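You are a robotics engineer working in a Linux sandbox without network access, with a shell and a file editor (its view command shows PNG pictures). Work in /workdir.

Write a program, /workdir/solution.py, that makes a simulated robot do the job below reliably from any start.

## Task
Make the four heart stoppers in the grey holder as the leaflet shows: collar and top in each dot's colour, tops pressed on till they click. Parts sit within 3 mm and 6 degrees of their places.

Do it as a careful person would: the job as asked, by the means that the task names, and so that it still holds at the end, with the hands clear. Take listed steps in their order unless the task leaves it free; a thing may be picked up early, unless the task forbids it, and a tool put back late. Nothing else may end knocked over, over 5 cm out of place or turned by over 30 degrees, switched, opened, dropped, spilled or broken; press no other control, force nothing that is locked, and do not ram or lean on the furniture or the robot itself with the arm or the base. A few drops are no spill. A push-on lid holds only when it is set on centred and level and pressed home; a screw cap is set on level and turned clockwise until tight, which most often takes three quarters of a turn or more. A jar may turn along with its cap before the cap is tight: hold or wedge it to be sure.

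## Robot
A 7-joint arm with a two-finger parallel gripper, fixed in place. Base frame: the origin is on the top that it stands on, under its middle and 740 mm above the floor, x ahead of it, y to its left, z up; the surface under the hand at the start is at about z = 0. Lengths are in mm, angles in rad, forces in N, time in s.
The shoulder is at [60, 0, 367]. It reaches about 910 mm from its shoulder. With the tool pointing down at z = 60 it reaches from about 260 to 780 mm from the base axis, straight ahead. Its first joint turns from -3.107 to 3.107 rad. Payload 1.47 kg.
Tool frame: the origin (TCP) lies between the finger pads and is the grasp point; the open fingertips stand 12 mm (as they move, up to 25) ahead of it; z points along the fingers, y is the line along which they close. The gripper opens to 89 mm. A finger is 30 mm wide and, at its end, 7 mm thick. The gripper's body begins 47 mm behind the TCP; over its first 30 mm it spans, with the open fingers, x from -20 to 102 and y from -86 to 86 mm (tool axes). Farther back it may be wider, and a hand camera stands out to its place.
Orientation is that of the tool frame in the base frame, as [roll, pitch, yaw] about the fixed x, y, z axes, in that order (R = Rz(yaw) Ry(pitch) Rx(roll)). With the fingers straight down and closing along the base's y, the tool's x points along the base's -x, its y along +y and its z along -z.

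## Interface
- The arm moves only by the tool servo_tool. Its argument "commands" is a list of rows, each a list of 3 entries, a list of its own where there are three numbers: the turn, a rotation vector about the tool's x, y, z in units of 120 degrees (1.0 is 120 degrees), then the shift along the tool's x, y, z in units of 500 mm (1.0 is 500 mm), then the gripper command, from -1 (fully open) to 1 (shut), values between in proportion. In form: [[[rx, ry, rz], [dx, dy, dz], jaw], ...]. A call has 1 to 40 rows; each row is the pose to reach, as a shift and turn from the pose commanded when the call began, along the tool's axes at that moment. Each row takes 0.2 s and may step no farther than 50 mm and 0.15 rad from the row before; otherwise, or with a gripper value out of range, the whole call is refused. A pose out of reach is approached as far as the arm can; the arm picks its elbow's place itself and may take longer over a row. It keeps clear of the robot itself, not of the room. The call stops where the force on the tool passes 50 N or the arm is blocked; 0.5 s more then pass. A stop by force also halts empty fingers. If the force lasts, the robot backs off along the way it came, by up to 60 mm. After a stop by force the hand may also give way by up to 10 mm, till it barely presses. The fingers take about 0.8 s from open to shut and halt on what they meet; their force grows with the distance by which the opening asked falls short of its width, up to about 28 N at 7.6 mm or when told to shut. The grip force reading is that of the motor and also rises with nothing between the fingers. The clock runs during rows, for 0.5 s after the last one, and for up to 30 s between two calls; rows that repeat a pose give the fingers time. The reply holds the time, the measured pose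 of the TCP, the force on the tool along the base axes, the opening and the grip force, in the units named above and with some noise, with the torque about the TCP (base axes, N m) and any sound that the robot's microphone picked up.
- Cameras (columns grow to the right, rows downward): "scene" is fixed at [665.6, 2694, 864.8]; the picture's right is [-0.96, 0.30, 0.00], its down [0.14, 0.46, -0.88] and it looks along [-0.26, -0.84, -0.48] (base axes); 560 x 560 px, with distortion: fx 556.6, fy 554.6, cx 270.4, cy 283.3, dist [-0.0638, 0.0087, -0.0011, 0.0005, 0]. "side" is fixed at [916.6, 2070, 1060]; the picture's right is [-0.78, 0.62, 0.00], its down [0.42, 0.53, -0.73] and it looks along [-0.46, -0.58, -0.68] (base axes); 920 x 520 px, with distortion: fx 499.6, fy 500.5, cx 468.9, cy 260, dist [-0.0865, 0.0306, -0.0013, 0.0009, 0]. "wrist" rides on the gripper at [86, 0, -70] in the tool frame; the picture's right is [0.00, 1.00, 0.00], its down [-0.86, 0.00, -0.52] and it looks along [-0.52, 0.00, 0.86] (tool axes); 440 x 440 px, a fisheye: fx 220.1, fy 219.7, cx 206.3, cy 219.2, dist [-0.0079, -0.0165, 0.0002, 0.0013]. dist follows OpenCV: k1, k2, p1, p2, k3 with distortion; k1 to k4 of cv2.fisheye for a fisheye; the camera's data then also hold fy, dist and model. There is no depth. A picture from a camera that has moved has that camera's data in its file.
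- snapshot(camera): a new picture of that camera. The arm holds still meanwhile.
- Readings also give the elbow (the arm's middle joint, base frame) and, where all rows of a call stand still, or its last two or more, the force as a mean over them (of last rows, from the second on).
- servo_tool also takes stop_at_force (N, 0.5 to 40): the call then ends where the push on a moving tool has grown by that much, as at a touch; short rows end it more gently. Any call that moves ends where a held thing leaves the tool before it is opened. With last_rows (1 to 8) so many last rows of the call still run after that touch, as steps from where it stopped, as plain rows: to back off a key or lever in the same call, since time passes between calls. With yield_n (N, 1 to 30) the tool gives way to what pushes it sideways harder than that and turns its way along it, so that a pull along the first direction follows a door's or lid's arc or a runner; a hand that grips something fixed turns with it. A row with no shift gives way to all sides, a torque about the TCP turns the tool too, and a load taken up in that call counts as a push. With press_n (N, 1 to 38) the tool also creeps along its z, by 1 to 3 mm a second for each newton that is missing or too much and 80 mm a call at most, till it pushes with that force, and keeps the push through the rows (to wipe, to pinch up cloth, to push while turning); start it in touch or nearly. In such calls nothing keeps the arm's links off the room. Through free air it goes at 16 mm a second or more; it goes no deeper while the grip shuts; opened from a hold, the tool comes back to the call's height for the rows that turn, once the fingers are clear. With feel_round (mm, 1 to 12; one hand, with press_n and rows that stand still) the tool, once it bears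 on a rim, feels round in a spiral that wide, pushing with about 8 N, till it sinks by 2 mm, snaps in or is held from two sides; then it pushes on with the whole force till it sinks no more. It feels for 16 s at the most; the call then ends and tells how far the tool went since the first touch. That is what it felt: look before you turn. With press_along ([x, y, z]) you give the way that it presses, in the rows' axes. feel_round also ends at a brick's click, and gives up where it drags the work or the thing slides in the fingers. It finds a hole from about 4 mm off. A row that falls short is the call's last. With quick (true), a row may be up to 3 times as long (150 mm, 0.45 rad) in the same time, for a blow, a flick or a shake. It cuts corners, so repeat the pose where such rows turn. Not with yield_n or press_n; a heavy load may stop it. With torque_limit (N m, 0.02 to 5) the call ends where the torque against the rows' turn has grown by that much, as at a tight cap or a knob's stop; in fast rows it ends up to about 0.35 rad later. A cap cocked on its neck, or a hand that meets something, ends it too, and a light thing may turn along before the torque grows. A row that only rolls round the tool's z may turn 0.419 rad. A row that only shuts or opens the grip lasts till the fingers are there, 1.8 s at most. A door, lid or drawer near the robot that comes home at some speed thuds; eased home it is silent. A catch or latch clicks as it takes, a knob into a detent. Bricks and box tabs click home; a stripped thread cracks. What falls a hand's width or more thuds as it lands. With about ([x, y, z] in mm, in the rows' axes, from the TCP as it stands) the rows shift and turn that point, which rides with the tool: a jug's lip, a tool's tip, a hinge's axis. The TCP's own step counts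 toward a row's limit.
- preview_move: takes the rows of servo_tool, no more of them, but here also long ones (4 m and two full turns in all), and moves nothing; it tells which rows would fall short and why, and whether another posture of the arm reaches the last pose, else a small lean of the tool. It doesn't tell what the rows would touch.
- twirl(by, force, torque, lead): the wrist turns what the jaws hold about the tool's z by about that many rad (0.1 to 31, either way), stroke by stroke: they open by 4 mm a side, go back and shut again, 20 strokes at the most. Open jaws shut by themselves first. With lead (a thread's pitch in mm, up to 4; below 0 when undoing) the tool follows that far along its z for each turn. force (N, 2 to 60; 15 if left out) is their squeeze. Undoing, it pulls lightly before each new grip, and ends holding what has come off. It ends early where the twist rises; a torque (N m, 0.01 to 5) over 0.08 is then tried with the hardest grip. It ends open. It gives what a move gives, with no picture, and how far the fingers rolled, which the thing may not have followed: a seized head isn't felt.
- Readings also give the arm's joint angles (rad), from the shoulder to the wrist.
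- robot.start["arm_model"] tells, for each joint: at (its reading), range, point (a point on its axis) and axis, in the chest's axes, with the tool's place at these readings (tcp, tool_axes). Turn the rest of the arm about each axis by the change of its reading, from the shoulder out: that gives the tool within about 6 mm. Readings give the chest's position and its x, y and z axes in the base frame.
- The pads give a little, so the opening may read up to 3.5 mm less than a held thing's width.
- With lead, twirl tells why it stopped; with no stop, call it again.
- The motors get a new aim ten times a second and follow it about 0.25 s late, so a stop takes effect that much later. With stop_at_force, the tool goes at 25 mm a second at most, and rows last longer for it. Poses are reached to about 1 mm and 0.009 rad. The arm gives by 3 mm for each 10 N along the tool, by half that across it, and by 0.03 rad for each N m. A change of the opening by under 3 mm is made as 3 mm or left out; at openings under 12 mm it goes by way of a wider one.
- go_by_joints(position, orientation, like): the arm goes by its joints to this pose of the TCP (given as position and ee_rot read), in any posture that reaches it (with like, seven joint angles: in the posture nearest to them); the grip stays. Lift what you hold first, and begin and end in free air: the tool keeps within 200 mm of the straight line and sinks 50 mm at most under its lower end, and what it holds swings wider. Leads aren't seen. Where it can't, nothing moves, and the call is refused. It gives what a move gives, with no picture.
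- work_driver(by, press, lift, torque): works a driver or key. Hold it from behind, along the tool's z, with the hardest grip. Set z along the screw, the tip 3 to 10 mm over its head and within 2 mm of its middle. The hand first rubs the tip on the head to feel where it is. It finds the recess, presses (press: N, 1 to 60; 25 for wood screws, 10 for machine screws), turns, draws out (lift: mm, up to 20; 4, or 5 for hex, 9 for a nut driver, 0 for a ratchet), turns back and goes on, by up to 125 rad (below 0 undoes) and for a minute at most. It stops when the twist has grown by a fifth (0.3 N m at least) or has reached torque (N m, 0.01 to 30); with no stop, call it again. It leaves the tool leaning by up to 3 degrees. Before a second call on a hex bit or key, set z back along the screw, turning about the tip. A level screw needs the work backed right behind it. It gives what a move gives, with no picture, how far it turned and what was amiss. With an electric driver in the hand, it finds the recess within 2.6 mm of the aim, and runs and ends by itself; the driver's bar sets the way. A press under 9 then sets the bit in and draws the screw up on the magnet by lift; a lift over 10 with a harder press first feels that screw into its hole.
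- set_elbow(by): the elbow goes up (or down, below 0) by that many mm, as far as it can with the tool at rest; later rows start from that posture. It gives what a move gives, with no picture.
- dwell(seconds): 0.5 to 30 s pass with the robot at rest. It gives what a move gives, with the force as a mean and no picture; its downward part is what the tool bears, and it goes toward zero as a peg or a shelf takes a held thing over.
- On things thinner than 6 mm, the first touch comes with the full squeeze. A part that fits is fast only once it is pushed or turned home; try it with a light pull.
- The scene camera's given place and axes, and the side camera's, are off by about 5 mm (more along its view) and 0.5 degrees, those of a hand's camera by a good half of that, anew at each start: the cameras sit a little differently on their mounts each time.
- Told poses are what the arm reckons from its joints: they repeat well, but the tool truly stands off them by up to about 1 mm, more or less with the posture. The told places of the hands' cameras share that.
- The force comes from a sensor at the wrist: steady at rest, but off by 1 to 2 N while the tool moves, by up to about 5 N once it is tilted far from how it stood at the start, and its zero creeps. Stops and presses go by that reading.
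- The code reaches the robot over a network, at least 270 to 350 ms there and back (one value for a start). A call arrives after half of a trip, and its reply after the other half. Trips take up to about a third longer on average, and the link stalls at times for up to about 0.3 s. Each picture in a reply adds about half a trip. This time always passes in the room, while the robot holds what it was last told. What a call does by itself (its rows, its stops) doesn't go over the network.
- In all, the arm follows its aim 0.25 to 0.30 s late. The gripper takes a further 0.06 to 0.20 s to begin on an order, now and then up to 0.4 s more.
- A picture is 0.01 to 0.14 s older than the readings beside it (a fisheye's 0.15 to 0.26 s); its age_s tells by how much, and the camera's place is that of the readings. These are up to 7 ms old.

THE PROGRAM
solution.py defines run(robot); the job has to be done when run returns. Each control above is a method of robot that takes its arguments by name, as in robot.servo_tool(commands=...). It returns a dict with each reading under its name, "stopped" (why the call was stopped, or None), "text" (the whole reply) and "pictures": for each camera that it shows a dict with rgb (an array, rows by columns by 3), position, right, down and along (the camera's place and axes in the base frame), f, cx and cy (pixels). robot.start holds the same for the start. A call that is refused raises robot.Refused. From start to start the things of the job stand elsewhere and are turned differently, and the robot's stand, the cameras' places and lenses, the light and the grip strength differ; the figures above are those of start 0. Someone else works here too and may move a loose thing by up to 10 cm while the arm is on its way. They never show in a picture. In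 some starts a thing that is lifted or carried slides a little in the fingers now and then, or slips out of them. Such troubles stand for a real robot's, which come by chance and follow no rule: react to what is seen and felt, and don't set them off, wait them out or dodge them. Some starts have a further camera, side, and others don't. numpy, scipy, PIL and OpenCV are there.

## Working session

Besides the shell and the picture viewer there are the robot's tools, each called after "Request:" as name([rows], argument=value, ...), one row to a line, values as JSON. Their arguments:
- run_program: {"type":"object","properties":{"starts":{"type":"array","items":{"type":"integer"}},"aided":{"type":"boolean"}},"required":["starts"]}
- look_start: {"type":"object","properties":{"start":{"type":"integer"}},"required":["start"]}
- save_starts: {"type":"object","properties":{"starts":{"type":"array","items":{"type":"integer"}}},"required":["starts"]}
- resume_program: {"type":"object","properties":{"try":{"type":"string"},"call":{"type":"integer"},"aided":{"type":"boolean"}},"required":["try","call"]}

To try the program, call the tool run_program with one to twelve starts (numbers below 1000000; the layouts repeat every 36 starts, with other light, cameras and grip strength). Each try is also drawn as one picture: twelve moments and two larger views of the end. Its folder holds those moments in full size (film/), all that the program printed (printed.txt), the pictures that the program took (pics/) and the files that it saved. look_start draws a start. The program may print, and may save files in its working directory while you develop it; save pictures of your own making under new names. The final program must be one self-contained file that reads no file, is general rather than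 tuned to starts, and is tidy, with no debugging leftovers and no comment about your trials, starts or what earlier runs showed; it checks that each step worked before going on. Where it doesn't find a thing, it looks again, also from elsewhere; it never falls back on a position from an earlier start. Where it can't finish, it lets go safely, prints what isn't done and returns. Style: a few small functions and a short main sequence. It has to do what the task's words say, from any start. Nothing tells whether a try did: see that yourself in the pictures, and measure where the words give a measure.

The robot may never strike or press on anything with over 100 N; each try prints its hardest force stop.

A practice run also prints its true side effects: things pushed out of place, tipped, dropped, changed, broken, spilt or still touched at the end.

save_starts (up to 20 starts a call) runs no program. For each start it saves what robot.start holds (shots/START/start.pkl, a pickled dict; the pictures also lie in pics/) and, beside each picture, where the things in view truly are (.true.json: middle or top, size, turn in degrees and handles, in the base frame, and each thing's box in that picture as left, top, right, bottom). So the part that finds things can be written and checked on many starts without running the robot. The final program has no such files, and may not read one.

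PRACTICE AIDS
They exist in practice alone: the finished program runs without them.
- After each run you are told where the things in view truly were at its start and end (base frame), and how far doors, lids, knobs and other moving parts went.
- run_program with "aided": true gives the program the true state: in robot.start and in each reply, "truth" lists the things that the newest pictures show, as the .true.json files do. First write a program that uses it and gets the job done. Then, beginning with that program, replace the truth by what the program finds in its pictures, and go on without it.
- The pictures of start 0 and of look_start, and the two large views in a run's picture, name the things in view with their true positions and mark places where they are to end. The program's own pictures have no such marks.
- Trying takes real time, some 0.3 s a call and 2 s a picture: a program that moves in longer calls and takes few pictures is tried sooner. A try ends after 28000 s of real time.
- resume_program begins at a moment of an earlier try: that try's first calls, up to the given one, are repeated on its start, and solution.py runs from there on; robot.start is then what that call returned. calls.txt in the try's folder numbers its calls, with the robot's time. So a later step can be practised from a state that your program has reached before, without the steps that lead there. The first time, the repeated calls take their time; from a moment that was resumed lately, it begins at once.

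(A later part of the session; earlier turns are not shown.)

```bash
cd /workdir && wc -l src/*.py dev.py && cat src/p1.py src/p2.py
```

```text
  176 src/p1.py
   77 src/p2.py
  134 src/p3.py
  231 src/p4.py
  152 src/p5.py
  120 src/p6.py
  201 src/p7.py
  274 src/p8.py
   78 dev.py
 1443 total
"""Makes the four heart stoppers in the grey holder: stoppers, then collars, then tops.

Lengths are in mm, poses are 4 x 4 matrices in the base frame, and most functions take whole arrays of them.
"""
import itertools
from dataclasses import dataclass, replace

import cv2
import numpy as np
from numpy.linalg import inv, norm
from scipy import ndimage
from scipy.optimize import least_squares
from scipy.spatial import ConvexHull
from scipy.spatial.transform import Rotation

X, Y, Z = np.eye(3)
COLOURS = ("red", "yellow", "teal", "purple")


class Setback(Exception):
    """A step did not work; it may be tried again."""


# ---------------------------------------------------------------- poses

def shift(vector):
    vector = np.asarray(vector, float)
    pose = np.tile(np.eye(4), vector.shape[:-1] + (1, 1))
    pose[..., :3, 3] = vector
    return pose


def turn(vector, degrees=1.0):
    """The turn about a unit vector by so many degrees, or by a rotation vector given in degrees."""
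    vector = np.multiply.outer(np.radians(degrees), vector)
    pose = shift(0 * vector)
    pose[..., :3, :3] = Rotation.from_rotvec(vector.reshape(-1, 3)).as_matrix().reshape(vector.shape + (3,))
    return pose


def moved(pose, points):
    return points @ pose[..., :3, :3].swapaxes(-1, -2) + pose[..., None, :3, 3]


def where(pose):
    return pose[..., :3, 3]


def bearing(vector):
    return np.degrees(np.arctan2(vector[..., 1], vector[..., 0]))


def lean(pose):
    """How many degrees the z axis of a pose is off the vertical."""
    return np.degrees(np.arccos(np.clip(pose[..., 2, 2], -1, 1)))


def grid(*axes):
    return np.array(list(itertools.product(*axes)), float)


DOWN = turn(Y, 180)


# ---------------------------------------------------------------- shapes of things

WAYS = np.array([way / norm(way) for way in grid(*[range(-2, 3)] * 3) if abs(way).max() == 2])


class Solid:
    """A convex piece of a thing, with the look that it has in a picture and its edges cut into short strokes."""

    def __init__(self, look, *points):
        self.look, self.points = look, np.vstack(points)
        self.reach = (self.points @ WAYS.T).max(0)
        self.low, self.high = self.points.min(0), self.points.max(0)
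        hull, strokes, sides = ConvexHull(self.points), [], []
        self.planes, length = hull.equations, max(6, norm(self.high - self.low) / 25)
        for face, corner in itertools.product(range(len(self.planes)), range(3)):
            planes = self.planes[[face, hull.neighbors[face, corner]]]
            start, end = self.points[np.sort(np.delete(hull.simplices[face], corner))]
            if np.cross(planes[0, :3], planes[1, :3]) @ (end - start) > 1e-6:
                cuts = np.linspace(start, end, int(norm(end - start) / length) + 2)
                strokes += zip(cuts, cuts[1:])
                sides += [planes] * (len(cuts) - 1)
        self.strokes, self.sides = np.array(strokes), np.array(sides)
        self.sharp = (self.sides[:, 0, :3] * self.sides[:, 1, :3]).sum(1) < 0.5


def box(x, y, z):
    return grid(x, y, z)


def rod(radius, z, x=0, y=0):
    return np.vstack([moved(shift([x, y, level]) @ turn(Z, np.arange(0, 360, 18)), radius * X[None])[:, 0] for level in z])


HOLES = grid([-93, -31, 31, 93], [6], [40])
DOTS = grid([-93, -31, 31, 93], [-23], [40])
LOBES = [moved(turn(X, 90), rod(14.5, (-9, 9), x, 34.5)) for x in (-9.5, 9.5)]
SHAPES = {
    "stopper": [Solid("steel", rod(13, (34, 48))), Solid("steel", rod(4, (48, 72))),
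                Solid("dark", rod(7.3, [11]), rod(9.5, [28])), Solid(None, rod(5, [0]), rod(9.5, [34]))],
    "collar": [Solid("own", rod(15, (0, 12)))],
    "top": [Solid("own", *LOBES, box((-9.5, 9.5), (-9, 9), [14])), Solid("neck", rod(11, (0, 14))), Solid("dark", rod(4, (0, 0.1)))],
    "holder": [Solid("plain", box((-126, 126), (-37, 37), (0, 40))), Solid("grey", box((-126, 126), (-37, 37), (39.9, 40))),
               *[Solid("dark", rod(10, (39.9, 40), x, y)) for x, y, _ in HOLES],
               *[Solid("any", rod(7.5, (39.9, 40), x, y)) for x, y, _ in DOTS]],
    "block": [Solid("wood", box((-50, 50), (-54, 54), (0, 38))),
              *[Solid("dark", rod(10.5, (37.9, 38), x, y)) for x, y in grid((-29, 29), (-32, 32))]],
    "board": [Solid("wood", box((-64, 64), (-70, 70), (0, 16))),
              *[Solid(None, rod(3.5, (16, 27), x, y)) for x, y in grid((-41, 41), (-46, 46))]],
    "leaflet": [Solid("grey", box((-210, 210), (0, 1), [0]), box((-210, 210), (150, 152), [265])),
                Solid(None, box((-213, 213), (-4, 190), [0]), box((-213, 213), (146, 190), [270])),
                *[Solid(None, box(x, (0, 190), [0]), box(x, (130, 190), [270])) for x in ((-2000, -520), (520, 2000))],
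                Solid(None, box((-2000, 2000), (195, 500), (0, 1500)))],
    "clutter": [Solid(None, rod(50, (0, 45)))],
    "stand": [Solid("plain", box((-135, 137), (-127, 212), (70, 100))), Solid("plain", rod(100, (0, 70), 0, 40)),
              Solid("plain", rod(68, (100, 430), 60)), Solid(None, rod(70, (100, 1200), -100, 172))],
}
MIDDLE = {"stopper": 41, "collar": 6, "top": 24.5, "holder": 20, "block": 19, "board": 8, "leaflet": 0, "clutter": 0, "stand": 0}
SEAT_HEIGHT = {"stopper": 6, "collar": 54, "top": 66}


@dataclass(eq=False)
class Thing:
    """Its pose is that of the middle of its underside, with z up as it stands when in use."""
    kind: str
    colour: str
    pose: np.ndarray
    slot: int = None
    sureness: float = 0
    shown: float = 0

    def __str__(self):
        return f"{self.colour} {self.kind}" if self.colour else self.kind

    @property
    def middle(self):
        return where(self.pose @ shift(MIDDLE[self.kind] * Z))

    @property
    def balls(self):
        """Points all over it, as balls of no size."""
        points = moved(self.pose, np.vstack([solid.points[::3] for solid in SHAPES[self.kind]]))
        return np.column_stack([points, np.zeros(len(points))])

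    @property
    def upright(self):
        return bool(lean(self.pose) < 30)


def seat(kind, slot):
    """The pose on the holder where a part belongs."""
    return shift(HOLES[slot] * [1, 1, 0] + SEAT_HEIGHT[kind] * Z)


def clearance(balls, things, enough=30):
    """The least gap between the things and each set of balls (x, y, z, radius)."""
    flat = balls.reshape(-1, 4).T.copy()
    gaps = np.full(flat.shape[1], float(enough))
    for thing in things:
        solids = SHAPES[thing.kind]
        corners = moved(thing.pose, np.vstack([solid.points for solid in solids]))[..., None]
        close = np.flatnonzero(np.maximum(corners.min(0) - flat[:3], flat[:3] - corners.max(0)).max(0) < flat[3] + enough)
        local = thing.pose[:3, :3].T @ (flat[:3, close] - thing.pose[:3, 3:])
        for solid in solids:
            near = np.maximum(solid.low[:, None] - local, local - solid.high[:, None]).max(0) < flat[3, close] + enough
            found = (WAYS @ local[:, near] - solid.reach[:, None]).max(0) - flat[3, close[near]]
            gaps[close[near]] = np.minimum(gaps[close[near]], found)
    return gaps.reshape(balls.shape[:-1]).min(-1)


def moved_balls(pose, balls):
    centres = moved(pose, balls[:, :3])
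    return np.concatenate([centres, np.broadcast_to(balls[:, 3:], centres.shape[:-1] + (1,))], -1)


# ---------------------------------------------------------------- the arm

SHOULDER, CAMERA = np.array([60.0, 0, 0]), np.array([86.0, 0, -70])
HAND = np.vstack([grid([0], (-22, 22), (-102, -128), [42]), grid([0], [0], (-170, -205, -240, -275), [52]),
                  [[0, 0, -62, 16], [84, 0, -72, 25], [55, 0, -95, 30]]])


def fingertip(gap):
    """How far the fingertips stand ahead of the TCP at an opening."""
    return np.sqrt(55 ** 2 - (gap / 2 - 9) ** 2) - 30.1


def finger_balls(gap):
    """Points on the two fingers and balls round their knuckles, in the tool frame."""
    profile = [(0, 0), (7, 0), (13.5, 12), (13.5, 25), (13.5, 37), (0, 12), (0, 25)]
    balls = [(x, out, back, 0) for x in np.linspace(-15, 15, 5) for out, back in profile]
    balls += [(x, out, back, 15) for x in (-5, 5) for out, back in [(12, 50), (26, 62), (30 - gap / 4, 88)]]
    balls = np.array(balls) * [1, 1, -1, 1] + [0, gap / 2, fingertip(gap), 0]
    return np.vstack([balls, balls * [1, -1, 1, 1]])


class Kinematics:
    """Tool poses from joint angles and back, from the arm's own model."""

    def __init__(self, start):
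        model, chest = start["arm_model"], shift(start["chest position"])
        chest[:3, :3] = np.transpose(start["chest axes"])
        self.zero = np.array(model["at"])
        self.low, self.high = (np.array(model["range"]) + [0.1, -0.1]).T
        self.points = moved(chest, np.array(model["point"]))
        self.axes = np.array(model["axis"]) @ chest[:3, :3].T
        self.axes /= norm(self.axes, axis=1, keepdims=True)
        self.twists = np.zeros((7, 4, 4))
        self.twists[:, :3, :3] = np.cross(np.eye(3), self.axes[:, None])
        self.twists[:, :3, 3] = np.cross(self.points, self.axes)
        self.tool = chest @ shift(model["tcp"])
        self.tool[:3, :3] = Rotation.from_matrix(chest[:3, :3] @ np.transpose(model["tool_axes"])).as_matrix()

    def forward(self, joints):
        """The tool's poses, and a point on and the direction of each joint's axis."""
        pose, points, axes = np.eye(4), [], []
        for angle, twist, point, axis in zip((joints - self.zero).T[..., None, None], self.twists, self.points, self.axes):
            pose = pose @ (np.eye(4) + np.sin(angle) * twist + (1 - np.cos(angle)) * (twist @ twist))
            points.append(pose[:, :3, :3] @ point + where(pose))
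            axes.append(pose[:, :3, :3] @ axis)
        return pose @ self.tool, np.stack(points, 1), np.stack(axes, 1)

    def seed(self, goals, roll):
        """Elbow-up postures to start a search from, with the forearm rolled by so much."""
        joints = np.tile([0, 0.4, 0, 2.0, roll, 0.7, 0], (len(goals), 1))
        joints[:, 0] = np.radians(bearing(where(goals @ shift(-240 * Z)) - SHOULDER))
        rest = inv(self.forward(joints)[0]) @ goals
        joints[:, 6] = np.arctan2(rest[:, 1, 0] - rest[:, 0, 1], rest[:, 0, 0] + rest[:, 1, 1])
        return joints

    def inverse(self, goals, joints, steps=25):
        """Joint angles for the goals near the given ones, and whether they reach them."""
        for step in range(steps):
            pose, points, axes = self.forward(joints)
            rest = Rotation.from_matrix(goals[:, :3, :3] @ pose[:, :3, :3].swapaxes(1, 2)).as_rotvec()
            error = np.hstack([(where(goals) - where(pose)) / 250, rest])
            slopes = np.concatenate([np.cross(axes, where(pose)[:, None] - points) / 250, axes], 2)
            pull = -joints * [0, 0, 0.3, 0, 0.02, 0, 0.02] * (step < steps - 8)
            wanted = error - np.einsum("nji,nj->ni", slopes, pull)
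            change = pull + (slopes @ np.linalg.solve(slopes.swapaxes(1, 2) @ slopes + 1e-3 * np.eye(6), wanted[..., None]))[..., 0]
            joints = np.clip(joints + change / np.maximum(1, 2 * abs(change).max(1, keepdims=True)), self.low, self.high)
        return joints, norm(error, axis=1) < 0.005

    def balls(self, joints):
        """Balls round the wrist joint, the forearm, the elbow and the upper arm."""
        _, points, axes = self.forward(joints)
        wrist, elbow = points[:, 5], points[:, 3]
        centres = [wrist + side * axes[:, 5] for side in (-30, 30)] + [wrist - back * axes[:, 4] for back in (60, 120, 190)]
        centres = np.stack(centres + [elbow, elbow - 80 * axes[:, 2]], 1)
        return np.concatenate([centres, np.full_like(centres[..., :1], 60)], 2)
```

```bash
cd /workdir && cat src/p3.py src/p4.py
```

```text
# ---------------------------------------------------------------- choosing grips and ways

SPINS = turn(Z, np.arange(0, 360, 15))
FLIPS = turn(Z, np.array([0, 180]))
HOVER = 95


def tool_in_grip(tilt, low, width):
    """The tool's pose for jaws that close along y on a line rising from the origin, their lowest corner at z = low."""
    side = 1 if tilt >= 0 else -1
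    corner = [side * max(15 - abs(tilt) / 3, -10), 0, low]
    return shift(corner) @ DOWN @ turn(Y, tilt) @ shift([15 * side, 0, -fingertip(width)])


def grips(part):
    """The ways to hold a part: tool poses in its frame, its widths there, costs, and the turns that leave it alike."""
    if part.upright and part.kind == "top":
        lines = [(shift(19 * Z), 18, 0), *[(shift([x, 0, 25]), 18, 4) for x in (-13, 13)], (shift(22 * Z) @ turn(Z, 90), 48, 3)]
        spins = FLIPS
    elif part.upright:
        lines = [(shift(33.5 * Z), 26, 0), (shift(49 * Z), 8, 4)] if part.kind == "stopper" else [(np.eye(4), 30, 0)]
        spins = SPINS
    elif part.kind == "top":
        flat = turn(X, -90 * np.sign(part.pose[2, 1])) @ shift(-9 * Z)
        lines = [(shift(z * Z) @ turn(Y, 90), 48, abs(z - 34.5) / 10) for z in (29.5, 34.5, 39.5)]
        lines += [(shift(24.5 * Z), 49, 0), *[(shift([3 * side, 0, 23.5]) @ turn(Y, 31 * side), 54, 4) for side in (-1, 1)]]
        lines, spins = [(line @ flat @ flip, width, cost) for line, width, cost in lines for flip in FLIPS], FLIPS[:1]
    else:
        radius = 13 if part.kind == "stopper" else 15
        flat = shift(MIDDLE[part.kind] * Z) @ turn(Z, bearing(part.pose[2, :2])) @ turn(Y, 90) @ shift(-radius * Z)
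        lines, spins = [(flat @ flip, 2 * radius, 0) for flip in FLIPS], FLIPS[:1]
    lows = (1.5, 5) if part.kind != "collar" else (1.5, 3)
    found = [(line @ tool_in_grip(tilt, low, width), width, cost + (low - 1.5) / 8)
             for line, width, cost in lines for tilt in range(-70, 71, 10) for low in lows]
    return *map(np.array, zip(*found)), spins


def way_back(poses, rise):
    """The poses drawn back from a grip: 15 mm straight up, then on along the tool, but steeply."""
    back = -poses[..., :3, 2] * [1, 1, 0]
    back = back / np.maximum(1, norm(back, axis=-1, keepdims=True) / 0.6) + Z
    return shift(min(rise, 15) * Z + max(rise - 15, 0) * back) @ poses


def straight_up(poses, rise):
    return shift(rise * Z) @ poses


def crowding(gap):
    return np.where(gap > 0, 6 * np.exp(-np.maximum(gap, 0) / 4), np.inf)


def postures(arm, poses, above, things):
    """The best posture for each pose that leads on to the one above it: its cost, and its joint angles up there."""
    model, count = arm.model, len(poses)
    seeds = np.vstack([model.seed(poses, roll) for roll in (0, -1.6, 1.6)])
    joints, reached = model.inverse(np.tile(poses, (3, 1, 1)), seeds)
    upper, reached_above = model.inverse(np.tile(above, (3, 1, 1)), joints, steps=10)
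    balls = model.balls(joints)
    gap = np.minimum(clearance(balls, things), (balls[..., 2] - balls[..., 3]).min(1))
    slack = np.minimum(np.minimum(joints, upper) - model.low, model.high - np.maximum(joints, upper)).min(1)
    awkward = 2 * np.exp(-np.array([slack / 0.12, joints[:, 3] / 0.4, abs(joints[:, 5]) / 0.2])).sum(0)
    twisted = 6 * joints[:, 2] ** 2 + abs(joints[:, 4]) / 8 + (joints[:, 5] < 0)
    cost = crowding(gap) + awkward + twisted + abs(upper - joints).max(1) ** 2 + abs(upper - arm.joints).max(1) / 10
    cost += sum(8 * np.exp(-(norm(upper - failed, axis=1) / 0.4) ** 2) for failed in arm.failures)
    best = np.where(reached & reached_above & (abs(joints[:, 2]) < 0.7), cost, np.inf).reshape(3, count)
    pick = best.argmin(0) * count + np.arange(count)
    return best.min(0), upper[pick]


def rate(arm, poses, gap, things, way, cargo=None):
    """How hard it is to come to tool poses along a way and go back with any cargo: costs, and joint angles up there."""
    balls = np.vstack([finger_balls(gap), HAND])
    cost, joints = lean(poses @ DOWN) / 30, np.zeros((len(poses), 7))
    cost[moved_balls(poses, balls).dot([0, 0, 1, -1]).min(1) < 0.5] = np.inf
    least = np.full(len(poses), np.inf)
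    for rise, spare in ((0, 5), (6, 0), (18, 0), (40, 0), (65, 0), (HOVER, 0)):
        live = np.isfinite(cost)
        raised = way(poses[live], rise)
        gaps = clearance(moved_balls(raised, balls), things)
        if cargo and rise > 15:
            gaps = np.minimum(gaps, clearance(moved_balls(raised @ inv(poses[live]), cargo.balls), things) + 4)
        least[live] = np.minimum(least[live], gaps + spare)
        cost[np.flatnonzero(live)[gaps < 0]] = np.inf
    cost += crowding(least)
    live = np.isfinite(cost)
    if live.any():
        extra, joints[live] = postures(arm, poses[live], way(poses[live], HOVER), things)
        cost[live] += extra
    return cost, joints


@dataclass
class Grip:
    cost: float
    hold: np.ndarray
    width: float
    opening: float
    joints: np.ndarray
    taken: np.ndarray


def choose_grip(arm, part, goals, goal_costs, things):
    """The best grip on a part with which it can also be put at one of the goal poses, or None."""
    holds, widths, costs, spins = grips(part)
    others = [thing for thing in things if thing is not part]
    found = []
    for width, (play, extra) in itertools.product(np.unique(widths), [(18, 0), (10, 1)]):
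        styles = np.flatnonzero(widths == width)
        poses = (part.pose @ spins[:, None] @ holds[styles]).reshape(-1, 4, 4)
        cost, joints = rate(arm, poses, width + play, others, way_back, part)
        for column, style in enumerate(styles):
            best = cost[column::len(styles)].argmin()
            index = best * len(styles) + column
            found.append((style, Grip(cost[index] + costs[style] + extra, spins[best] @ holds[style], width, width + play, joints[index], part.pose)))
    best, placing = None, {}
    for style, grip in sorted(found, key=lambda entry: entry[1].cost):
        if not grip.cost < (best.cost if best else np.inf):
            break
        if style not in placing:
            placing[style] = choose_goal(arm, holds[style], grip.width, goals, goal_costs, others)[0]
        grip.cost += placing[style]
        if grip.cost < (best.cost if best else np.inf):
            best = grip
    return best


def choose_goal(arm, hold, width, goals, goal_costs, things):
    """The best of the goal poses for a part held so: its cost, its number, and the joint angles above it."""
    cost, joints = rate(arm, goals @ hold, width + 10, things, straight_up)
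    best = (cost + goal_costs).argmin()
    return cost[best] + goal_costs[best], best, joints[best]


# ---------------------------------------------------------------- pictures

def ramp(value, low, high):
    return np.clip((value - low) / (high - low), 0, 1).astype(np.float32)


def blur(picture, sigma):
    return cv2.GaussianBlur(picture, (0, 0), sigma)


def slopes(picture):
    return [cv2.Sobel(picture, cv2.CV_32F, *order, scale=1 / 8) for order in ((1, 0), (0, 1))]


def sample(picture, pixels):
    """A picture's values at any number of pixels, 0 outside it."""
    padded = np.resize(pixels.astype(np.float32), (len(pixels) // 1000 + 1, 1000, 2))
    return cv2.remap(picture, padded, None, cv2.INTER_LINEAR).reshape((-1,) + picture.shape[2:])[:len(pixels)]


def looks(logs):
    """How much each pixel has each look, 0 to 1, by its colour against that of the table."""
    red, green, blue = blur(logs, 0.6).transpose(2, 0, 1)
    u, v, light = red - green, green - blue, logs.mean(2)
    plain = (abs(u - 0.07) < 0.13) & (abs(v - 0.2) < 0.2) & (light > 3.8)
    u, v, light = u - np.median(u[plain]), v - np.median(v[plain]), light - np.median(light[plain])

    def wedge(first, last):
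        first, last = np.radians([first, last])
        return np.minimum(v * np.cos(first) - u * np.sin(first), u * np.sin(last) - v * np.cos(last))

    maps = {"red": ramp(wedge(-42, 55), 0.06, 0.25), "yellow": ramp(wedge(66, 150), 0.05, 0.2),
            "teal": ramp(wedge(130, 230), 0.1, 0.4), "purple": ramp(wedge(-98, -32), 0.04, 0.22),
            "wood": ramp(wedge(35, 74), 0.02, 0.06) * ramp(u, 0.5, 0.35), "grey": ramp(v + 0.3 * u, 0.15, -0.15),
            "dark": ramp(light, -0.6, -1.6) * ramp(np.hypot(u, v), 0.6, 0.3)}
    maps["neck"], maps["any"] = maps["wood"], np.maximum.reduce([maps[colour] for colour in COLOURS])
    maps["table"] = ramp(abs(u - 0.3 * v), 0.07, 0.04) * ramp(light, -1.2, -0.9)
    return maps


def edges(logs):
    """The strength of the edge at each pixel, as a vector at twice its angle so that both of its senses agree."""
    across, down = slopes(blur(logs, 0.6))
    double = np.stack([(across ** 2 - down ** 2).mean(2), (2 * across * down).mean(2)], 2)
    strength = norm(double, axis=2, keepdims=True) ** 0.5 + 1e-6
    return double / strength / (strength + 0.05)


class View:
    """A picture of the hand camera, where it was taken from, and which of its pixels show the room."""

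    def __init__(self, picture, tool, gap, mount):
        self.told, self.tool, self.gap, self.mount = shift(picture["position"]), tool, gap, mount
        self.told[:3, :3] = Rotation.from_matrix(np.transpose([picture[k] for k in ("right", "down", "along")])).as_matrix()
        self.focal, self.centre = np.array([picture["f"], picture["fy"]]), np.array([picture["cx"], picture["cy"]])
        self.warp = np.poly1d([*picture["dist"][::-1], 1])
        logs = np.log(picture["rgb"].astype(np.float32) + 6)
        self.maps, self.edges = looks(logs), edges(logs)
        self.maps["busy"] = norm(self.edges, axis=2)
        self.open = self.beside_hand(logs.shape[:2])

    @property
    def pose(self):
        return self.told @ self.mount

    def project(self, points):
        """Pixels of points that are given in the camera's frame."""
        off = np.hypot(points[..., 0], points[..., 1]) + 1e-6
        angle = np.arctan2(off, points[..., 2])
        return points[..., :2] * (angle * self.warp(angle ** 2) / off)[..., None] * self.focal + self.centre

    def pixels(self, points):
        return self.project(moved(inv(self.pose), points))

    def scale(self, point):
        """About how many pixels a mm takes up at a point."""
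        return self.focal[0] / norm(point - where(self.pose))

    def beside_hand(self, size):
        mask = cv2.circle(np.zeros(size, np.uint8), self.centre.astype(int), int(1.08 * self.focal[0]), 1, -1)
        mask[int(self.pixels(where(self.tool @ shift(-32 * Z))[None])[0, 1]):] = 0
        for finger in np.split(finger_balls(self.gap), 2):
            pixels = self.pixels(moved(self.tool, finger[:, :3])).astype(np.int32)
            cv2.fillConvexPoly(mask, cv2.convexHull(pixels[finger[:, 3] == 0]), 0)
            for pixel in pixels[finger[:, 3] > 0]:
                cv2.circle(mask, pixel, int(self.focal[0] / 6), 0, -1)
        return cv2.erode(mask, np.ones((7, 7), np.uint8))

    def outline(self, solid, poses, creases=False):
        """The strokes of a solid that show at poses in the camera's frame: pose and stroke numbers, ends, senses."""
        eyes = inv(poses)[:, :, 3]
        first, second = eyes @ solid.sides[:, 0].T > 0, eyes @ solid.sides[:, 1].T > 0
        which, stroke = np.nonzero((first != second) | (first & solid.sharp & creases))
        ends = moved(poses, solid.strokes.reshape(-1, 3)).reshape(len(poses), -1, 2, 3)[which, stroke]
        return which, stroke, self.project(ends), first[which, stroke] * 1.0 - second[which, stroke]

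    def unhidden(self, things, target=None):
        """The pixels that are free of the hand and of the things, or of those that may stand before a target point."""
        mask = np.ones_like(self.open)
        for thing in things:
            local = inv(self.pose) @ thing.pose
            for solid in SHAPES[thing.kind]:
                if solid.look is None:
                    continue
                if target is not None:
                    spot, eye = moved(inv(thing.pose), np.array([target, where(self.pose)])) @ WAYS.T - solid.reach
                    if ((spot > 0) & (eye > 0)).any():
                        continue
                ends = self.outline(solid, local[None])[2]
                hub = self.project(moved(local, solid.points).mean(0))
                for stroke in ends[norm(ends - self.centre, axis=2).max(1) < 3 * self.focal[0]]:
                    cv2.fillConvexPoly(mask, np.vstack([stroke, hub]).round().astype(np.int32), 0)
        return (cv2.erode(mask, np.ones((3, 3), np.uint8)) * self.open).astype(np.float32)


# ---------------------------------------------------------------- fitting shapes to pictures

def exposed(solid, others, eye):
    """Which strokes of a solid the other solids of the same thing leave in sight of an eye."""
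    middles = solid.strokes.mean(1)
    rays = (eye - middles) / norm(eye - middles, axis=1, keepdims=True)
    free = np.ones(len(middles), bool)
    for other in others:
        height, rate = middles @ other.planes[:, :3].T + other.planes[:, 3], rays @ other.planes[:, :3].T + 1e-9
        enter, leave = np.where(rate < 0, -height / rate, -1).max(1), np.where(rate > 0, -height / rate, 1e9).min(1)
        free &= leave - np.maximum(enter, 0) < 1.5
    return free


class Witness:
    """What one view says of poses of a thing: how many pixels of its outline it bears out, and how many it shows."""

    def __init__(self, view, thing, things, reach):
        self.view, self.solids, self.scale = view, [solid for solid in SHAPES[thing.kind] if solid.look], view.scale(thing.middle)
        pixels = view.pixels(moved(thing.pose, np.vstack([solid.points for solid in self.solids])))
        pixels = pixels.clip(0, view.open.shape[::-1]), 8 + reach * self.scale
        self.corner, far = (pixels[0].min(0) - pixels[1]).clip(0).astype(int), (pixels[0].max(0) + pixels[1]).astype(int)
        window = np.s_[self.corner[1]:far[1], self.corner[0]:far[0]]
        self.mask = view.unhidden(things, None if thing.kind == "holder" else thing.middle)[window]
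        shades = {name: shade[window] for name, shade in view.maps.items()}
        shades["own"] = shades.get(thing.colour)
        if thing.kind == "top":
            marbled = np.maximum(shades["own"], shades["any"] * ramp(blur(shades["own"], 6 * self.scale), 0.02, 0.15))
            shades["own"] = cv2.morphologyEx(marbled, cv2.MORPH_CLOSE, np.ones((3, 3)))
        self.sharp = {look: np.dstack([*slopes(shades.get(look, 0 * self.mask)), view.edges[window] * EDGES.get(look, 0.4)]) * self.mask[..., None]
                      for look in {solid.look for solid in self.solids}}

    def focus(self, pose, slack):
        """Gets ready for poses near this one that are off by about the slack."""
        sigma, eye = max(0.6, slack * self.scale), where(inv(pose) @ self.view.pose)
        gains = np.repeat([2.5 * np.hypot(sigma, 1), max(1, sigma) ** 0.5], 2).astype(np.float32)
        self.fields = {look: blur(field, sigma) * gains for look, field in self.sharp.items()}
        self.free = [exposed(solid, [other for other in self.solids if other is not solid], eye) for solid in self.solids]

    def __call__(self, poses):
        borne, seen = np.zeros((2, len(poses)))
        for solid, free in zip(self.solids, self.free):
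            which, stroke, ends, sense = self.view.outline(solid, poses, solid.look in EDGES)
            middles, (x, y) = (ends[:, 0] + ends[:, 1]) / 2 - self.corner, (ends[:, 1] - ends[:, 0]).T * free[stroke]
            length, field = np.hypot(x, y) + 1e-6, sample(self.fields[solid.look], middles).T
            gain = sense * (y * field[0] - x * field[1]) + ((y * y - x * x) * field[2] - 2 * x * y * field[3]) / length
            borne += np.bincount(which, gain, len(poses))
            seen += np.bincount(which, length * sample(self.mask, middles), len(poses))
        return np.array([borne, seen])


EDGES = {"steel": 2, "neck": 2, "own": 0.8}
DICE = np.random.default_rng(0)


def evolve(merit, crowd, spread, rounds, size=70, kept=10):
    """Breeds a crowd of parameter vectors toward high merit; gives the best few, the very best first."""
    for step in range(rounds):
        best = crowd[np.argsort(-merit(crowd))[:kept]]
        a, b, c = best[DICE.integers(len(best), size=(3, size))]
        crowd = np.vstack([best, a + (b - c) * DICE.choice([0, 0.6], (size, 1)) + DICE.normal(size=a.shape) * spread * 0.7 ** step])
    return best


def varied(thing, changes, axes):
    """The thing's pose changed about its middle, along and about the axes: shifts x, y, z, leans x, y, and a turn z."""
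    pivot = shift(thing.middle - where(axes)) @ axes
    return pivot @ shift(changes[:, :3]) @ turn(Z, changes[:, 5]) @ turn(changes[:, 3:] * [1, 1, 0]) @ inv(pivot) @ thing.pose


def telling(views, thing, count):
    """The views that show the place of a thing best."""
    near = thing.middle + grid(*[(-1, 0, 1)] * 3) * (SHAPES[thing.kind][0].high[0] + 5)
    worth = np.array([sample(view.open, view.pixels(near)).mean() * view.scale(thing.middle) for view in views])
    return [views[index] for index in np.argsort(-worth)[:count] if worth[index] > 0]


def fit(guess, views, things, span, axes=np.eye(4)):
    """The thing where the views bear it out best, within about a span of changes from a guess, and how sure that is."""
    span, size = np.array(span, float), norm(SHAPES[guess.kind][0].high - SHAPES[guess.kind][0].low)
    witnesses = [Witness(view, guess, things, 2 * span[:3].max() + size / 4) for view in views]

    def support(changes):
        poses = varied(guess, changes, axes)
        return sum((witness(inv(witness.view.pose) @ poses) for witness in witnesses), np.zeros((2, len(poses))))

    crowd, slack = np.vstack([np.zeros(6), DICE.uniform(-span, span, (150, 6))]), min(span[:3].max() / 4, size / 16)
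    spread = np.minimum(span / 2, np.repeat([slack, np.degrees(4 * slack / size)], 3))
    for scale in (1, 0.4, 0.15):
        for witness in witnesses:
            witness.focus(varied(guess, crowd[:1], axes)[0], slack * scale)
        crowd = evolve(lambda changes: support(changes)[0], crowd, spread * scale, 2 + np.count_nonzero(span))
    borne, seen = support(crowd[:1])[:, 0]
    return replace(guess, pose=varied(guess, crowd[:1], axes)[0], sureness=borne / (seen + 50), shown=seen)


TABLE = grid(range(-300, 1000, 4), range(-800, 900, 4), [0]).reshape(325, 425, 3)


def overhead(views, things, look, height):
    """A map of the table with the mean of a look over the views, for points at a height that no known thing hides."""
    total, points = np.zeros((TABLE[..., 0].size, 2)), TABLE.reshape(-1, 3) + height * Z
    for view in views:
        mask, far = view.unhidden(things), norm(points - where(view.pose), axis=1)
        near = far < 800
        total[near] += sample(np.dstack([view.maps[look] * mask, mask]), view.pixels(points[near])) * (400 / far[near, None]) ** 2
    return (total[:, 0] / (total[:, 1] + 0.15)).reshape(TABLE.shape[:2]).astype(np.float32)


def blobs(picture, radius, allowed, count):
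    """The places of the strongest blobs of about a radius in a map of the table."""
    strength = blur(picture, radius / 6) - blur(picture, radius / 2.5)
    peaks = (strength == ndimage.maximum_filter(strength, int(radius / 2) + 1)) & (strength > 0.01) & allowed
    return TABLE[peaks][np.argsort(-strength[peaks])[:count]]
```

```bash
cd /workdir && cat src/p5.py src/p6.py
```

```text
# ---------------------------------------------------------------- finding things

SURE = {"holder": 0.3, "leaflet": 0.19, "block": 0.5, "board": 0.4, "stopper": 0.47, "collar": 0.58, "top": 0.5}


def votes(marks, allowed, count):
    """The poses on the table that gather most from marks: each a map, and the places on the thing where it counts."""
    best, angles = np.full(TABLE.shape[:2], -np.inf), np.zeros(TABLE.shape[:2])
    for angle in range(0, 360, 3):
        cells = [(picture, cell) for picture, places in marks for cell in (moved(turn(Z, angle), places) / 4).round().astype(int)]
        tally = sum(np.roll(picture, -cell[:2], (0, 1)) for picture, cell in cells)
        best, angles = np.maximum(best, tally), np.where(tally > best, angle, angles)
    peaks = (best == ndimage.maximum_filter(best, 25)) & allowed
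    return (shift(TABLE[peaks]) @ turn(Z, angles[peaks]))[np.argsort(-best[peaks])[:count]]


def surest(things):
    return sorted(things, key=lambda thing: -thing.sureness)


def ranked(sought, guesses, views, things, count=4):
    """Things fitted from guesses (a pose and a span) to so many views each, the surest first."""
    guesses = [(replace(sought, pose=pose), span) for pose, span in guesses]
    return surest(fit(guess, telling(views, guess, count), things, span) for guess, span in guesses)


def rim_marks(picture, kind):
    """Marks for a look that lies just inside the rim of a thing's top and not just outside."""
    size = SHAPES[kind][0].high
    rim = np.array([way for way in grid(*[np.linspace(-1, 1, 5)] * 2, [0]) if abs(way).max() == 1])
    return [(picture, rim * (size - 8)), (-picture, rim * (size + 12))]


def find_holder(sought, views, things, allowed):
    """The holder, by its grey top with a row of dark holes and one of coloured dots; the parts in it go along."""
    loose, found = [thing for thing in things if thing.slot is None], []
    grey, dark, coloured = (overhead(views, loose, look, 40) for look in ("grey", "dark", "any"))
    marks = [(np.clip(blur(picture, 1) - blur(picture, 4), 0, 0.3), places) for picture, places in ((dark, HOLES), (coloured, DOTS))]
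    for pose in votes(marks + rim_marks(grey / 8, "holder"), allowed, 2):
        for pose in pose @ FLIPS:
            riders = [replace(part, pose=pose @ seat(part.kind, part.slot)) for part in things if part not in loose]
            found += ranked(sought, [(pose, (6, 6, 0, 0, 0, 3))], views, loose + riders)
    return surest(found)


def find_leaflet(sought, views, things, allowed):
    """The leaflet that faces the robot, by the step from table to paper along its foot and the print behind that."""
    def facing(pose):
        return moved(inv(pose), SHOULDER[None])[0, 1] < -180 and (norm(TABLE[allowed] - where(pose), axis=1) < 60).any()

    grey, table, coloured = (overhead(views, things, look, 0) for look in ("grey", "table", "any"))
    paper = blur((grey - np.median(grey[table > 0.7])) * ramp(table, 0.4, 0.7), 1.5)
    printed, line = np.minimum(blur(coloured, 8), 0.05), np.arange(-200, 201, 25)
    marks = [(paper, grid(line, [12], [0])), (-paper, grid(line, [-12], [0])), (printed, grid(line, [90], [0]))]
    guesses = [(pose, (70, 70, 0, 0, 0, 5)) for pose in votes(marks, allowed, 10) if facing(pose)][:5]
    guesses = [(found.pose, (15, 15, 0, 0, 0, 2)) for found in ranked(sought, guesses, views, things, 8) if facing(found.pose)]
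    return ranked(sought, guesses[:2], views, things, 8)


def find_wood(sought, views, things, allowed):
    """The drilled block or the peg board."""
    wood = overhead(views, things, "wood", SHAPES[sought.kind][0].high[2])
    poses = votes(rim_marks(wood, sought.kind), allowed, 2)
    return ranked(sought, [(pose @ turn(Z, angle), (8, 8, 0, 0, 0, 6)) for pose in poses for angle in (0, 90)], views, things)


def patches(sought, views, things, allowed, look, height, radius, count):
    """Poses on the level of the sought thing, under the best round patches of a look at a height over that level."""
    picture = overhead(views, things, look, sought.pose[2, 3] + height)
    return shift(blobs(picture, radius, allowed, count)) @ sought.pose


def find_tops(sought, views, things, allowed):
    """Tops that lie flat, lean, or stand on the table or a peg, where there is a patch of their colour."""
    tall, guesses = [thing for thing in things if thing.kind not in ("board", "collar")], []
    for place in patches(sought, views, tall, allowed, sought.colour, 24, 24, 4):
        lying = place @ shift(19 * Z) @ SPINS[::3] @ turn(X, 93) @ shift(-31 * Z)
        guesses += [(pose, (9, 9, 10, 20, 20, 22)) for pose in lying]
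        guesses += [(place @ shift(rise * Z) @ spin, (10, 10, 0, 0, 0, 45)) for rise in (0, 16) for spin in SPINS[:12:6]]
    return ranked(sought, guesses, views, things)


def find_collars(sought, views, things, allowed):
    """Collars that lie flat where there is a patch of their colour, or else lean or stand on edge there."""
    places = patches(sought, views, things, allowed, sought.colour, 8, 15, 3)
    found = ranked(sought, [(place, (8, 8, 0, 0, 0, 0)) for place in places], views, things)
    if found and found[0].sureness > SURE["collar"]:
        return found
    tipped = [(place @ shift(rise * Z) @ spin @ turn(X, tilt) @ shift(-6 * Z), (8, 8, 3, 15, 15, 25))
              for place in places for rise, tilt in ((12, 25), (15, 90)) for spin in SPINS[::4]]
    return surest(found + ranked(sought, tipped, views, things))


def stripes(stopper, views):
    """How much darker the views show the three rings of a stopper than the steel between them."""
    heights, contrasts = np.arange(9.5, 31, 3.5)[:, None], [0]
    for view in views:
        side = turn(Z, bearing(where(inv(stopper.pose) @ view.pose)))
        pixels = view.pixels(moved(stopper.pose @ side, heights * Z + (5 + heights / 7.5) * X))
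        dark = sample(view.maps["dark"], pixels) * sample(view.open, pixels).min()
        contrasts.append(np.mean(dark[1::2] - np.maximum(dark[:-1:2], dark[2::2])))
    return np.mean(np.sort(contrasts)[-2:])


def find_stoppers(sought, views, things, allowed):
    """Stoppers that stand or lie where there are edges and black rings that no known thing accounts for."""
    if not sought.pose[2, 3]:
        allowed = allowed & (blur(overhead(views, things, "table", 0), 8) > 0.3)
    guesses = [(place, (12, 12, 0, 0, 0, 0)) for place in patches(sought, views, things, allowed, "busy", 36, 20, 24)]
    for place in patches(sought, views, things, allowed, "busy", 12, 12, 8):
        guesses += [(pose, (6, 6, 0, 0, 0, 22)) for pose in place @ SPINS[::3] @ shift(9.5 * Z) @ turn(X, 77) @ shift(-20 * Z)]
    found = ranked(sought, guesses, views, things, 5)
    for stopper in found:
        stopper.sureness += stripes(stopper, telling(views, stopper, 5)) / 2
    return surest(found)


def dot_pixel(view, holder, place):
    """Where a view shows the middle of the coloured dot near a place on the holder; NaN unless it shows it whole."""
    disc = grid(*[np.arange(-14, 14.1, 0.5)] * 2, [0])
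    disc = disc[norm(disc, axis=1) < 14]
    for _ in range(4):
        pixels = view.pixels(moved(holder.pose, place + disc))
        weights = sample(view.maps["any"], pixels) + 1e-6
        place = place + weights @ disc / weights.sum()
    whole = sample(view.open, pixels).min() > 0 and 0.15 < weights.mean() < 0.55 and norm(pixels - view.centre, axis=1).max() < 200
    return view.pixels(moved(holder.pose, place[None]))[0] if whole else np.full(2, np.nan)


def calibrate(views, holder):
    """Corrects the camera's mount, and the holder's pose with it, from views of the dots from all sides."""
    def corrected(changes):
        return shift(changes[:3]) @ turn(changes[3:6]), holder.pose @ shift([*changes[6:8], 0]) @ turn(Z, changes[8])

    def misses(changes):
        mount, pose = corrected(changes)
        shown = [view.project(moved(inv(view.pose @ mount) @ pose, DOTS)) for view in views]
        return np.hstack([np.nan_to_num(shown - seen).ravel(), changes[:6] * np.repeat([0.04, 0.4], 3)])

    views = [view for view in views if norm(where(view.pose) - holder.middle) < 470]
    seen = np.array([[dot_pixel(view, holder, dot) for dot in DOTS] for view in views])
    result = least_squares(misses, np.zeros(9), loss="soft_l1", f_scale=0.2)
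    mount, holder.pose = corrected(result.x)
    views[0].mount[:] = views[0].mount @ mount


def dot_colours(views, holder):
    """The colour of the dot at each hole."""
    amounts = {colour: sum(sample(view.maps[colour] * view.open, view.pixels(moved(holder.pose, DOTS))) for view in views) for colour in COLOURS}
    return max(itertools.permutations(COLOURS), key=lambda order: sum(amounts[colour][slot] for slot, colour in enumerate(order)))


# ---------------------------------------------------------------- moving

RAISED = np.array([0, -0.37, 0, 2.4, 0, 1.2, 0])


def effort(way):
    return norm(np.diff(way, axis=0) * [3, 4, 3, 3, 1.5, 2, 0.5], axis=1).sum()


class Arm:
    """The robot's controls in terms of poses. It keeps track of the pose last commanded and of the part in the hand."""

    def __init__(self, robot):
        self.robot, self.model, self.mount = robot, Kinematics(robot.start), np.eye(4)
        self.opening, self.load, self.grip, self.failures = 89, None, None, []
        self.note(robot.start, None)

    def note(self, reply, aim):
        self.pose = shift(reply["position"])
        self.pose[:3, :3] = Rotation.from_euler("xyz", reply["ee_rot"]).as_matrix()
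        self.joints, self.gap = np.array(reply["joint angles"]), reply["finger_gap"]
        self.stopped, self.clicked = bool(reply["stopped"]), "heard: snap" in reply["text"]
        self.aim = self.pose if self.stopped or aim is None else aim
        if self.load:
            self.load.pose = self.pose @ inv(self.grip.hold)
            if self.gap < self.grip.width - 5:
                lost, self.load = self.load, None
                raise Setback(f"the {lost} left the fingers")

    def servo(self, poses, **options):
        steps = inv(self.aim) @ np.array(poses)
        turns = Rotation.from_matrix(steps[:, :3, :3]).as_rotvec(degrees=True) / 120
        rows = [[rotation, offset, 1 - self.opening / 44.5] for rotation, offset in zip(turns.tolist(), (where(steps) / 500).tolist())]
        self.note(self.robot.servo_tool(commands=rows, **options), poses[-1])

    def move(self, *goals, step=20, touch=None):
        """Goes straight from goal to goal, so many mm a row; with touch, till it pushes with so many N."""
        poses = []
        for start, goal in zip((self.aim, *goals), goals):
            rest = inv(start) @ goal
            rotation = Rotation.from_matrix(rest[:3, :3]).as_rotvec(degrees=True)
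            shares = np.linspace(0, 1, int(max(norm(where(rest)) / step, norm(rotation) / 5)) + 2)[1:, None]
            poses += list(start @ shift(shares * where(rest)) @ turn(shares * rotation))
        for some in np.array_split(np.array(poses + poses[-1:]), len(poses) // 32 + 1):
            self.servo(some, **({"stop_at_force": touch} if touch else {}))
            if self.stopped:
                break

    def jaws(self, opening):
        self.opening = float(np.clip(opening, 0, 89))
        self.servo([self.aim] * 3)

    def balls(self):
        """Balls round the hand and what it holds, in the tool frame."""
        held = [replace(self.load, pose=inv(self.grip.hold)).balls] if self.load else []
        return np.vstack([HAND, finger_balls(self.gap), *held])

    def gaps(self, joints, things):
        """How far the arm and its load keep in each posture from the things, and from anything low on the table."""
        balls = np.concatenate([moved_balls(self.model.forward(joints)[0], self.balls()), self.model.balls(joints)], 1)
        return np.minimum(clearance(balls, things), (balls[..., 2] - balls[..., 3]).min(1) - 60)

    def passes(self, start, end, things):
        """Whether the way between two postures is clear; next to its ends it may be as tight as they are."""
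        length = abs(end - start).max()
        gone = np.linspace(0, length, int(length / 0.05) + 2)
        gaps = self.gaps(np.linspace(start, end, len(gone)), things)
        return (gaps + 3 > np.minimum(np.minimum(gaps[0] + 30 * gone, gaps[-1] + 30 * gone[::-1]), 20)).all()

    def detours(self, ways, things):
        """More ways out of a tight place: some of those known, each led on by rising, drawing in or swinging aside."""
        ways = sorted(ways, key=lambda way: norm((way[-1] - RAISED)[1:6]))
        ways = [ways[int(len(ways) * share ** 3)] for share in DICE.random(60)]
        ends = np.array([way[-1] for way in ways])
        steps = np.where([1, 0, 0, 0, 0, 0, 1], 0, RAISED - ends) * DICE.choice([0, 1, 1.5], ends.shape)
        steps += DICE.normal(size=ends.shape) * [0.5, 0, 0, 0.2, 0.1, 0.2, 0.1]
        vias = np.clip(ends + steps * DICE.random((60, 1)), np.minimum(ends, self.model.low), np.maximum(ends, self.model.high))
        roomy = (self.gaps(vias, things) > 20) & (vias[:, 1] > -0.45)
        return [[*way, via] for way, via, good in zip(ways, vias, roomy) if good and self.passes(way[-1], via, things)]

    def route(self, joints, things):
        """The corners of a short and clear way to a posture."""
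        outs, ins = [[self.joints]], [[joints]]
        for _ in range(8):
            pairs = list(itertools.product(outs, ins))
            ways = [np.array(out + back[::-1]) for out, back in pairs]
            halfway = self.gaps(np.array([(out[-1] + back[-1]) / 2 for out, back in pairs]), things)
            for index in sorted(np.flatnonzero(halfway > 17 * (len(ways) > 1)), key=lambda index: effort(ways[index]))[:200]:
                if self.passes(pairs[index][0][-1], pairs[index][1][-1], things):
                    return ways[index]
            outs, ins = outs[-30:] + self.detours(outs, things), ins[-30:] + self.detours(ins, things)
        self.failures.append(joints)
        raise Setback("there is no clear way for the arm")

    def swing(self, pose, joints):
        """Goes to a pose by the joints; where the robot refuses that, the tool is led along the same way."""
        angles = Rotation.from_matrix(pose[:3, :3]).as_euler("xyz")
        try:
            reply = self.robot.go_by_joints(position=where(pose).tolist(), orientation=angles.tolist(), like=joints.tolist())
        except self.robot.Refused:
            self.move(*self.model.forward(np.linspace(self.joints, joints, 12))[0][1:-1], pose)
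        else:
            self.note(reply, pose)

    def travel(self, goal, joints, things):
        """Goes to a pose in a posture, past the things."""
        corners = self.route(joints, things)
        legs = [np.linspace(a, b, int(abs(b - a)[:6].max() / 0.9) + 2)[1:] for a, b in itertools.pairwise(corners) if any(a != b)]
        stops = np.vstack(legs)
        for pose, stop in zip([*self.model.forward(stops)[0][:-1], goal], stops):
            self.swing(pose, stop)
            if self.stopped:
                self.failures.append(joints)
                raise Setback("the arm was stopped on its way")

    def look(self):
        picture = self.robot.snapshot(camera="wrist")["pictures"]["wrist"]
        return View(picture, self.pose, self.gap, self.mount)
```

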